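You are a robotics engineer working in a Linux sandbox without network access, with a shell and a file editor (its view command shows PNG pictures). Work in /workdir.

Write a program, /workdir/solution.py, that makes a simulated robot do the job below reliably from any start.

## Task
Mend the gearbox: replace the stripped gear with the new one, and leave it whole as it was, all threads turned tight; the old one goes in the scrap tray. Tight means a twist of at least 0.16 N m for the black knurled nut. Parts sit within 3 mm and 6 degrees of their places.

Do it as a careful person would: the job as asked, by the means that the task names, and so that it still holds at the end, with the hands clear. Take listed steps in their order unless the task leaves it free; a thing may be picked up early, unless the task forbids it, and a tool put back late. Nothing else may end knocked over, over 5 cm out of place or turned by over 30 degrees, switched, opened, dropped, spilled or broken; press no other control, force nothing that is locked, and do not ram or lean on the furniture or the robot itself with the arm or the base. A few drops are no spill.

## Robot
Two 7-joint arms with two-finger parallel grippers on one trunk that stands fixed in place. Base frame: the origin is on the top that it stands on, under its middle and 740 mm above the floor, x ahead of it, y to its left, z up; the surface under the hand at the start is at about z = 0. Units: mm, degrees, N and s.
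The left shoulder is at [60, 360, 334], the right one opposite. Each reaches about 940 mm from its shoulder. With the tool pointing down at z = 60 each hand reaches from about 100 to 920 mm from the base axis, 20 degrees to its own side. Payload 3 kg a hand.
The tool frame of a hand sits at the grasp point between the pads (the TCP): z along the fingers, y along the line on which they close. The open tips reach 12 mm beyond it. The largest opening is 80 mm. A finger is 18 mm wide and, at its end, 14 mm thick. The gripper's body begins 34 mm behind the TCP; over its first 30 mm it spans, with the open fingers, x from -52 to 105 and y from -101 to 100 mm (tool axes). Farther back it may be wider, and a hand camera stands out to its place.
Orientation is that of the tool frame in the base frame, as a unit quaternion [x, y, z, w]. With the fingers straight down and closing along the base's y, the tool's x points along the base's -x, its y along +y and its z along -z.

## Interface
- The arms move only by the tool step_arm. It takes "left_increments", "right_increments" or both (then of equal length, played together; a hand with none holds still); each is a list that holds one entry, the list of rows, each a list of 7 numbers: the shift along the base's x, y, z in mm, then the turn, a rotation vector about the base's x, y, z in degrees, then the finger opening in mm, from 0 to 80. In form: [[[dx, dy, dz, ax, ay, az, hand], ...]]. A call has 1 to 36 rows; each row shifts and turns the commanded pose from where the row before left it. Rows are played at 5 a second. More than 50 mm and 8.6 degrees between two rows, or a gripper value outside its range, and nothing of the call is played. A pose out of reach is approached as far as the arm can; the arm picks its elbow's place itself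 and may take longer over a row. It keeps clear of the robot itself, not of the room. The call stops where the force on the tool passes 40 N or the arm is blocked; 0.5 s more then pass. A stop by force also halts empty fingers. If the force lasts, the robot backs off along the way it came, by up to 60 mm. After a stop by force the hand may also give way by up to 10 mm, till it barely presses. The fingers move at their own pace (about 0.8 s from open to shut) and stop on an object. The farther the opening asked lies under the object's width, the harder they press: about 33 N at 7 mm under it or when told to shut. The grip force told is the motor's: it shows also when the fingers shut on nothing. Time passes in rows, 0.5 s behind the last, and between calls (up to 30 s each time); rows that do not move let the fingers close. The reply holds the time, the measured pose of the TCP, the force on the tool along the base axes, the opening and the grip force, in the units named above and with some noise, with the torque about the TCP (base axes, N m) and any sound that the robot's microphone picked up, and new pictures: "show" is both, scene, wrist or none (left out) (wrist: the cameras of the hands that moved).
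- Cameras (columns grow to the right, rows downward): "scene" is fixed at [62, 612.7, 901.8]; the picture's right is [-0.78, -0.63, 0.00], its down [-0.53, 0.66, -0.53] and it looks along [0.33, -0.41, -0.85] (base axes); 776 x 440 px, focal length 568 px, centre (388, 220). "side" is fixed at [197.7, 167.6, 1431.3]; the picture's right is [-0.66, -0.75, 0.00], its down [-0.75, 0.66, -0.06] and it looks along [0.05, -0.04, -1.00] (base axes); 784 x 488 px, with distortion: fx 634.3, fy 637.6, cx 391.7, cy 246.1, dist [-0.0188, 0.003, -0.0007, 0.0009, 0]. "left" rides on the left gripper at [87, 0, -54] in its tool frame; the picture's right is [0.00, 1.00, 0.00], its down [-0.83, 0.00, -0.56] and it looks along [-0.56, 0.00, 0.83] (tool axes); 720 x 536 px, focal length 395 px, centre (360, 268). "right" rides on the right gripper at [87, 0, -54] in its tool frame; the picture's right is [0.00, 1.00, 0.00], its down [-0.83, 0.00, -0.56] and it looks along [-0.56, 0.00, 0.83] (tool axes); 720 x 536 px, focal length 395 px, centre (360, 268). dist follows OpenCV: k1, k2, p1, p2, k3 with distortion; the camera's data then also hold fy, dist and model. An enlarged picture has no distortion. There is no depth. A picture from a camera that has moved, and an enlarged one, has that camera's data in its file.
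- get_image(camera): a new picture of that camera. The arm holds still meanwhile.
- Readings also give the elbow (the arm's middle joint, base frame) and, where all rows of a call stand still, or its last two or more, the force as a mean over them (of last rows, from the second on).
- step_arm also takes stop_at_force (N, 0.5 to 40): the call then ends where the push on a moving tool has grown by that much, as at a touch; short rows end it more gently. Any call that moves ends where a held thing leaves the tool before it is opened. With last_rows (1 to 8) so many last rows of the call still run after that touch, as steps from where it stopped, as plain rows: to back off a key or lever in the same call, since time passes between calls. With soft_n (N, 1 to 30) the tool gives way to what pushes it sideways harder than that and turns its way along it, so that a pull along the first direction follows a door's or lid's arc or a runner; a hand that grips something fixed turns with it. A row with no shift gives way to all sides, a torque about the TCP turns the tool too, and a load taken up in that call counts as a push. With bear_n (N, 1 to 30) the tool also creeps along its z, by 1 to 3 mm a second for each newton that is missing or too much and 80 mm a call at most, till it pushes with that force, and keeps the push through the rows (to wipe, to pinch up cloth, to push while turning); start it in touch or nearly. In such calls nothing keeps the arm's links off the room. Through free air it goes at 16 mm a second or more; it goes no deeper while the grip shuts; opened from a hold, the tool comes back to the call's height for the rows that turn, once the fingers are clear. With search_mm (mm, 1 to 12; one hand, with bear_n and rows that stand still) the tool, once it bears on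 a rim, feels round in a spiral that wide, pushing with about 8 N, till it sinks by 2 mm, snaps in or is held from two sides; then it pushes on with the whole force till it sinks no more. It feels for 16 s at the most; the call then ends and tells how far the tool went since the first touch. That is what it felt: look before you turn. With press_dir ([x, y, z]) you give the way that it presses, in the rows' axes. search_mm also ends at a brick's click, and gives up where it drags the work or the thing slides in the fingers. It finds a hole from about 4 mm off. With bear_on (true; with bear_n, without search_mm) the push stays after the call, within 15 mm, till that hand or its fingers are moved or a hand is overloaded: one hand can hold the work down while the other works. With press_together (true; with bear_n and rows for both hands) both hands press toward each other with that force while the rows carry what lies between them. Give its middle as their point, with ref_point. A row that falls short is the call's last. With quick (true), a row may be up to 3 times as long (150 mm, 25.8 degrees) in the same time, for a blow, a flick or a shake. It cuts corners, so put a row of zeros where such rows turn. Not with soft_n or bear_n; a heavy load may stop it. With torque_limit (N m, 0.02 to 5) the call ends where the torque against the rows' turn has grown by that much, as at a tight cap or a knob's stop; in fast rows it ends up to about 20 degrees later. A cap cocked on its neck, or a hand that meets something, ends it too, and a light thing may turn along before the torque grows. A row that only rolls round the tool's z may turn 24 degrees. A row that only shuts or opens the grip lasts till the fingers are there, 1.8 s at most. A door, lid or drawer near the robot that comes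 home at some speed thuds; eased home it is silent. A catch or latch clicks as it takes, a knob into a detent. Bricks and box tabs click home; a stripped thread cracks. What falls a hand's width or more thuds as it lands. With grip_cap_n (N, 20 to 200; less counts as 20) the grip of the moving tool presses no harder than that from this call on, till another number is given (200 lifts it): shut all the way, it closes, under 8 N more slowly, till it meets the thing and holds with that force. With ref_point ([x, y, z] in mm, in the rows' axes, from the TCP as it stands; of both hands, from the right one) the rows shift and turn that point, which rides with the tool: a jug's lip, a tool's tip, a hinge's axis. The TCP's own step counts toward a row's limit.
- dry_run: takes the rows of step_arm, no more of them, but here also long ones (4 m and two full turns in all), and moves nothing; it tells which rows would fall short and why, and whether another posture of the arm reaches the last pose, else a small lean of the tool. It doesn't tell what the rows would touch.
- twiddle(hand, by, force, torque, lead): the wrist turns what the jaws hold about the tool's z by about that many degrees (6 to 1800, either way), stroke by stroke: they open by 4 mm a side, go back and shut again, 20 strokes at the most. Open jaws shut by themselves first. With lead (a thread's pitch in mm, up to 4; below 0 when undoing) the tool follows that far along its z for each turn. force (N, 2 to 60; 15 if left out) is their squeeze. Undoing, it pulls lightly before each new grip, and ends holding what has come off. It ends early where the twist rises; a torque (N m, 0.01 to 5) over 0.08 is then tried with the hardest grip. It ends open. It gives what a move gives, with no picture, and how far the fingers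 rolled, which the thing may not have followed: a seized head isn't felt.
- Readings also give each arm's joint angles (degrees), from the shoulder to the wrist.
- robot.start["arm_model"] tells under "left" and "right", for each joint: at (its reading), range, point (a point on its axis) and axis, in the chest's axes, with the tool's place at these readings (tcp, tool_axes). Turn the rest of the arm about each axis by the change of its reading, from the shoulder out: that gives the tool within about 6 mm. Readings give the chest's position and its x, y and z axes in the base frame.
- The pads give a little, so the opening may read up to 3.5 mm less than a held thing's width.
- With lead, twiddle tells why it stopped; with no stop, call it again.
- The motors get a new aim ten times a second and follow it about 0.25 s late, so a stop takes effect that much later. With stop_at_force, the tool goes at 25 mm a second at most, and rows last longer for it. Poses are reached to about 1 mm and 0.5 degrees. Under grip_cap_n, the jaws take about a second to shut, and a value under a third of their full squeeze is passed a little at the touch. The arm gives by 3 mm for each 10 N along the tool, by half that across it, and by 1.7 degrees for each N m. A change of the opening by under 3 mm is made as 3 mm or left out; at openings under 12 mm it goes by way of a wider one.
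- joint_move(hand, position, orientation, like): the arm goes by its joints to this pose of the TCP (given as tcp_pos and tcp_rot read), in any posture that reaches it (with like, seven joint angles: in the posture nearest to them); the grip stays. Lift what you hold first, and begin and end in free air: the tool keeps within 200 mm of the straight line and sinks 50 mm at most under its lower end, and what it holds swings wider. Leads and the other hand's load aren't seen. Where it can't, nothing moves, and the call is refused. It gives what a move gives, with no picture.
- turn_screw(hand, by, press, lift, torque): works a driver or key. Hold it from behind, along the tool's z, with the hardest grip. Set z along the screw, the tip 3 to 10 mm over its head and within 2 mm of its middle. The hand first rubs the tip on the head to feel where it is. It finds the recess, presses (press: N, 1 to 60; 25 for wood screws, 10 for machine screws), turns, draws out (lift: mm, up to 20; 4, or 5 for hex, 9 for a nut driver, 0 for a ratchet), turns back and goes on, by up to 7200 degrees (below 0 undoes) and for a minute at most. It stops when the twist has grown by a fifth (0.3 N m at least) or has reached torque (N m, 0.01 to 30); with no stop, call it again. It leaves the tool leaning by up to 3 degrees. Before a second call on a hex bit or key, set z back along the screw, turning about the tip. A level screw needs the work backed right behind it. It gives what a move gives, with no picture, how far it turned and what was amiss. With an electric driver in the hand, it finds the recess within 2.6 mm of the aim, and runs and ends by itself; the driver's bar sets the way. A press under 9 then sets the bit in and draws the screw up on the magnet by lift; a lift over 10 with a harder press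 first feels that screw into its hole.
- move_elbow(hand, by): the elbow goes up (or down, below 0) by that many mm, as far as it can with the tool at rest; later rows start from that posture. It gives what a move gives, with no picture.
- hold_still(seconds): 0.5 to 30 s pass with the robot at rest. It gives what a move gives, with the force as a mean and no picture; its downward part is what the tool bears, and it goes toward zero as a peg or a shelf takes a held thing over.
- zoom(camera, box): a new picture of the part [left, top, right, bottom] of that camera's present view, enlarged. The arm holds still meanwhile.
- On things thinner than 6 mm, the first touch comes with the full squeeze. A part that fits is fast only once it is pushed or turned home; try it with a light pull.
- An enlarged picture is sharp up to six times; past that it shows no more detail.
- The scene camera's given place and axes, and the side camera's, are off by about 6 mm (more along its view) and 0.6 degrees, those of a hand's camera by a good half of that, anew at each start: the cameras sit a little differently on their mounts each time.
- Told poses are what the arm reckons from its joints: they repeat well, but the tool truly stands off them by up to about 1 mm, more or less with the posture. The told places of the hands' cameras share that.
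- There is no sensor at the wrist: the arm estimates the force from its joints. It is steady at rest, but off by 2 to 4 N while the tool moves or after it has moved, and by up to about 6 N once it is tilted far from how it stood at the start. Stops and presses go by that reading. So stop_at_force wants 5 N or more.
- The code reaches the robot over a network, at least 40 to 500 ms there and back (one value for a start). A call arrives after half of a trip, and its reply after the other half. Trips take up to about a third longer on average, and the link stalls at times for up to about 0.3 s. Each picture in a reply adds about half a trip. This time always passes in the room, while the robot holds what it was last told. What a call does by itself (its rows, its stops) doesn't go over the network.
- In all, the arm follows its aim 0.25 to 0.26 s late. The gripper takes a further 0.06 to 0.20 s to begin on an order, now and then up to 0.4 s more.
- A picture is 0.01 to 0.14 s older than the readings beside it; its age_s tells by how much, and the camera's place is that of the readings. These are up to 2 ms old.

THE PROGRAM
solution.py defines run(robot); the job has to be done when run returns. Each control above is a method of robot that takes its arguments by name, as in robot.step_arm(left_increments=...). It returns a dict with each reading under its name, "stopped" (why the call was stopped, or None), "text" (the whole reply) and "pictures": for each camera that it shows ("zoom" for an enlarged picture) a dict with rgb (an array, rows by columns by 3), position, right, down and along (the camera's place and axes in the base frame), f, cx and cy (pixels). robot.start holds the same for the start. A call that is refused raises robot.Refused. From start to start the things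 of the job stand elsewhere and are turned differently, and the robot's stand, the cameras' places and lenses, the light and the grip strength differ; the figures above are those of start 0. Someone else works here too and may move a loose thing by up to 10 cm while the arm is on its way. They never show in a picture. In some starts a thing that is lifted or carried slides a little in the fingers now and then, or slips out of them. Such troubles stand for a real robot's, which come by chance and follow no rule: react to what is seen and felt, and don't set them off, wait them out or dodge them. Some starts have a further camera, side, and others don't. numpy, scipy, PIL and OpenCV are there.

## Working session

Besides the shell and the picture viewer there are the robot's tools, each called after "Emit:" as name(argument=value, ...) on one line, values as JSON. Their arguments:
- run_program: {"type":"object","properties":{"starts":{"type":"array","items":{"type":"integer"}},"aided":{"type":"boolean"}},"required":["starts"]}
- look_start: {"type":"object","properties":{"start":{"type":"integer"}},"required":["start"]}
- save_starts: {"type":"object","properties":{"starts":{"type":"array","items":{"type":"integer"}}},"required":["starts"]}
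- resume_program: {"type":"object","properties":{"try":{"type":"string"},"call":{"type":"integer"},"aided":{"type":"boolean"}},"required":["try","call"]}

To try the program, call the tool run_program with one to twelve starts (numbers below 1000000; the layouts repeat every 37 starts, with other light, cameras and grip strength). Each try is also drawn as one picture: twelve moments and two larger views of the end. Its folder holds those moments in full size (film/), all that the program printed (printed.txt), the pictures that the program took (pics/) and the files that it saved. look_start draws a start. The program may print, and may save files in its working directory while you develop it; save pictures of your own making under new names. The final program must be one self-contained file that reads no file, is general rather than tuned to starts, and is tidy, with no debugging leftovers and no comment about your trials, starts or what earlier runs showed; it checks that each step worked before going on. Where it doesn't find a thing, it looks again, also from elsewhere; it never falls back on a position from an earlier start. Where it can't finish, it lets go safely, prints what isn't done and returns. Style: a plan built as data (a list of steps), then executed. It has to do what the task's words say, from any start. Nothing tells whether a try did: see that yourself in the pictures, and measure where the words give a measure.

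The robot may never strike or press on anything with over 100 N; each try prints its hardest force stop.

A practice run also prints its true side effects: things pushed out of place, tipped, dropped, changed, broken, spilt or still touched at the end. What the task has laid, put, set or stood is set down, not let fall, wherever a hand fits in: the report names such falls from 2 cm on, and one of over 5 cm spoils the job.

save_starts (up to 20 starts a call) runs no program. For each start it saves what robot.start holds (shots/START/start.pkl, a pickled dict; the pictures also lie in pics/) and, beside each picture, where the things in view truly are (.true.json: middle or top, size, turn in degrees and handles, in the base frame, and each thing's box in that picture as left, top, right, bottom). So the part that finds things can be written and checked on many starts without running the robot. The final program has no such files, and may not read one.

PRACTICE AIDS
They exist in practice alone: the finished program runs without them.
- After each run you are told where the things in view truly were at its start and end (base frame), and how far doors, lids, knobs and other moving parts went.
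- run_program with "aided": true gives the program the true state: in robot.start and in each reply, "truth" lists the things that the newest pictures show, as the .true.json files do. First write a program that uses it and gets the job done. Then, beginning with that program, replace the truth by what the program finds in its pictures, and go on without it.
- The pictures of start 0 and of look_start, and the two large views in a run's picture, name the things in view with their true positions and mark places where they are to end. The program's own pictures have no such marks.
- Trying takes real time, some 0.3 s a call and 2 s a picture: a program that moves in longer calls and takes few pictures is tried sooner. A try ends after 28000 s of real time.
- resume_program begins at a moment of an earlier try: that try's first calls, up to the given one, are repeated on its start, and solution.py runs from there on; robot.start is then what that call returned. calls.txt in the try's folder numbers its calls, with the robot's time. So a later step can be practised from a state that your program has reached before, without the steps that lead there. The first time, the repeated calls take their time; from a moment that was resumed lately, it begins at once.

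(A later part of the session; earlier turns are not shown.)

View /workdir/runs/042_start204/film.png

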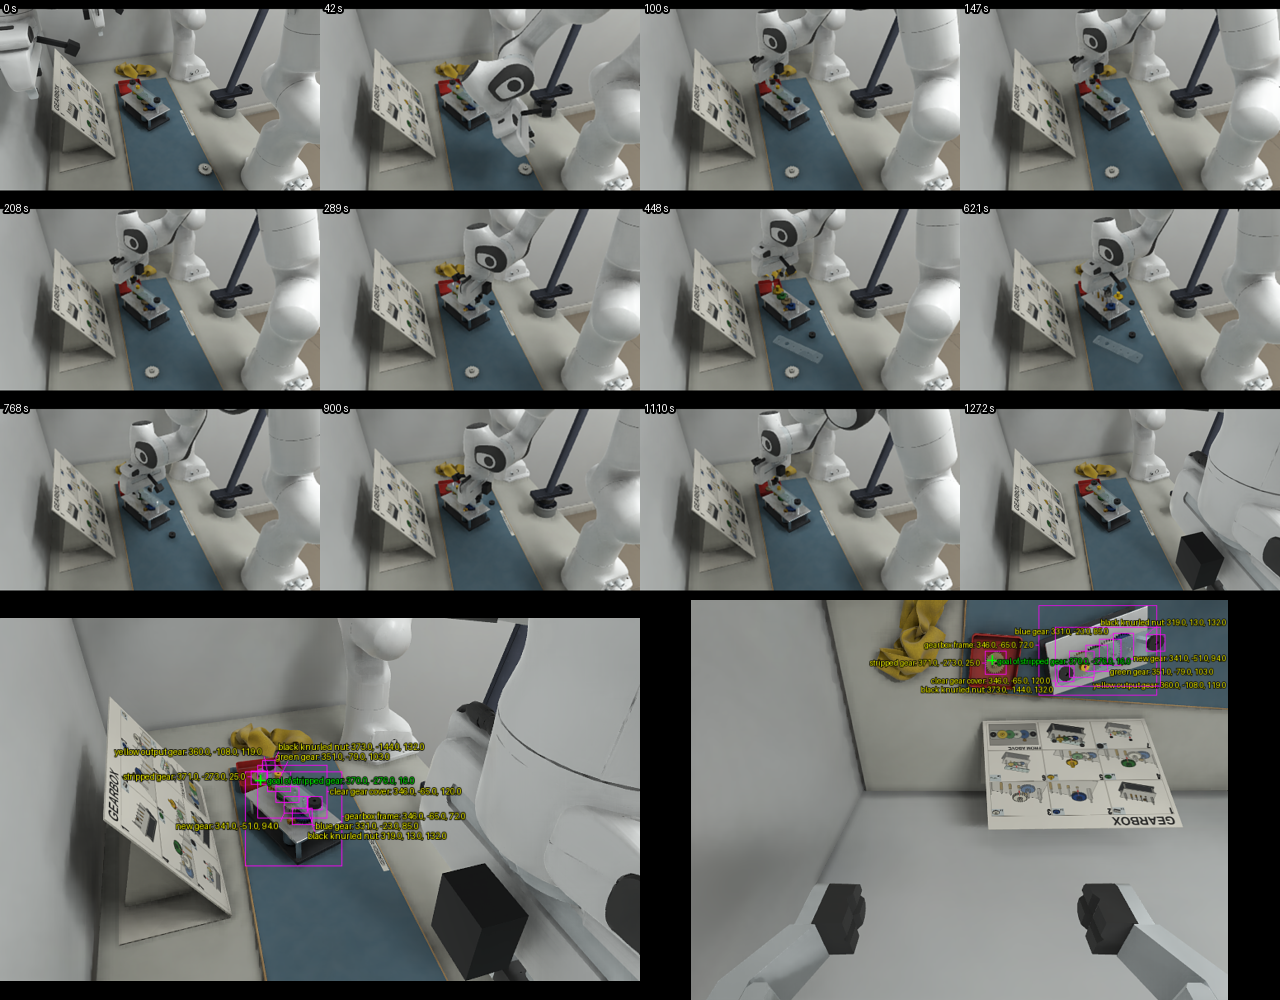

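```bash
cd /workdir && cmp solution.py core_v042.bak && echo same && python -m py_compile solution.py && wc -l solution.py && grep -nE "open\(|truth|pickle|import " solution.py | head -30; ls runs | grep 042; for d in runs/042_*; do echo "== $d"; tail -n 3 $d/printed.txt; done
```

```text
same
1386 solution.py
5:from contextlib import suppress
6:from dataclasses import dataclass, replace
7:from functools import lru_cache
8:from itertools import product
10:import cv2
11:import numpy as np
12:from scipy.optimize import least_squares
13:from scipy.sparse.csgraph import dijkstra
14:from scipy.spatial.transform import Rotation
042_start200
042_start201
042_start202
042_start203
042_start204
042_start205
042_start206
042_start207
042_start208
042_start209
042_start210
042_start211
== runs/042_start200
The gearbox is mended and the stripped gear is in the tray.
== runs/042_start201
The gearbox is mended and the stripped gear is in the tray.
== runs/042_start202
The gearbox is mended and the stripped gear is in the tray.
== runs/042_start203
The gearbox is mended and the stripped gear is in the tray.
== runs/042_start204
The gearbox is mended and the stripped gear is in the tray.
== runs/042_start205
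The gearbox is mended and the stripped gear is in the tray.
== runs/042_start206
The gearbox is mended and the stripped gear is in the tray.
== runs/042_start207
The gearbox is mended and the stripped gear is in the tray.
== runs/042_start208
The gearbox is mended and the stripped gear is in the tray.
== runs/042_start209
The gearbox is mended and the stripped gear is in the tray.
== runs/042_start210
The gearbox is mended and the stripped gear is in the tray.
== runs/042_start211
The gearbox is mended and the stripped gear is in the tray.
```

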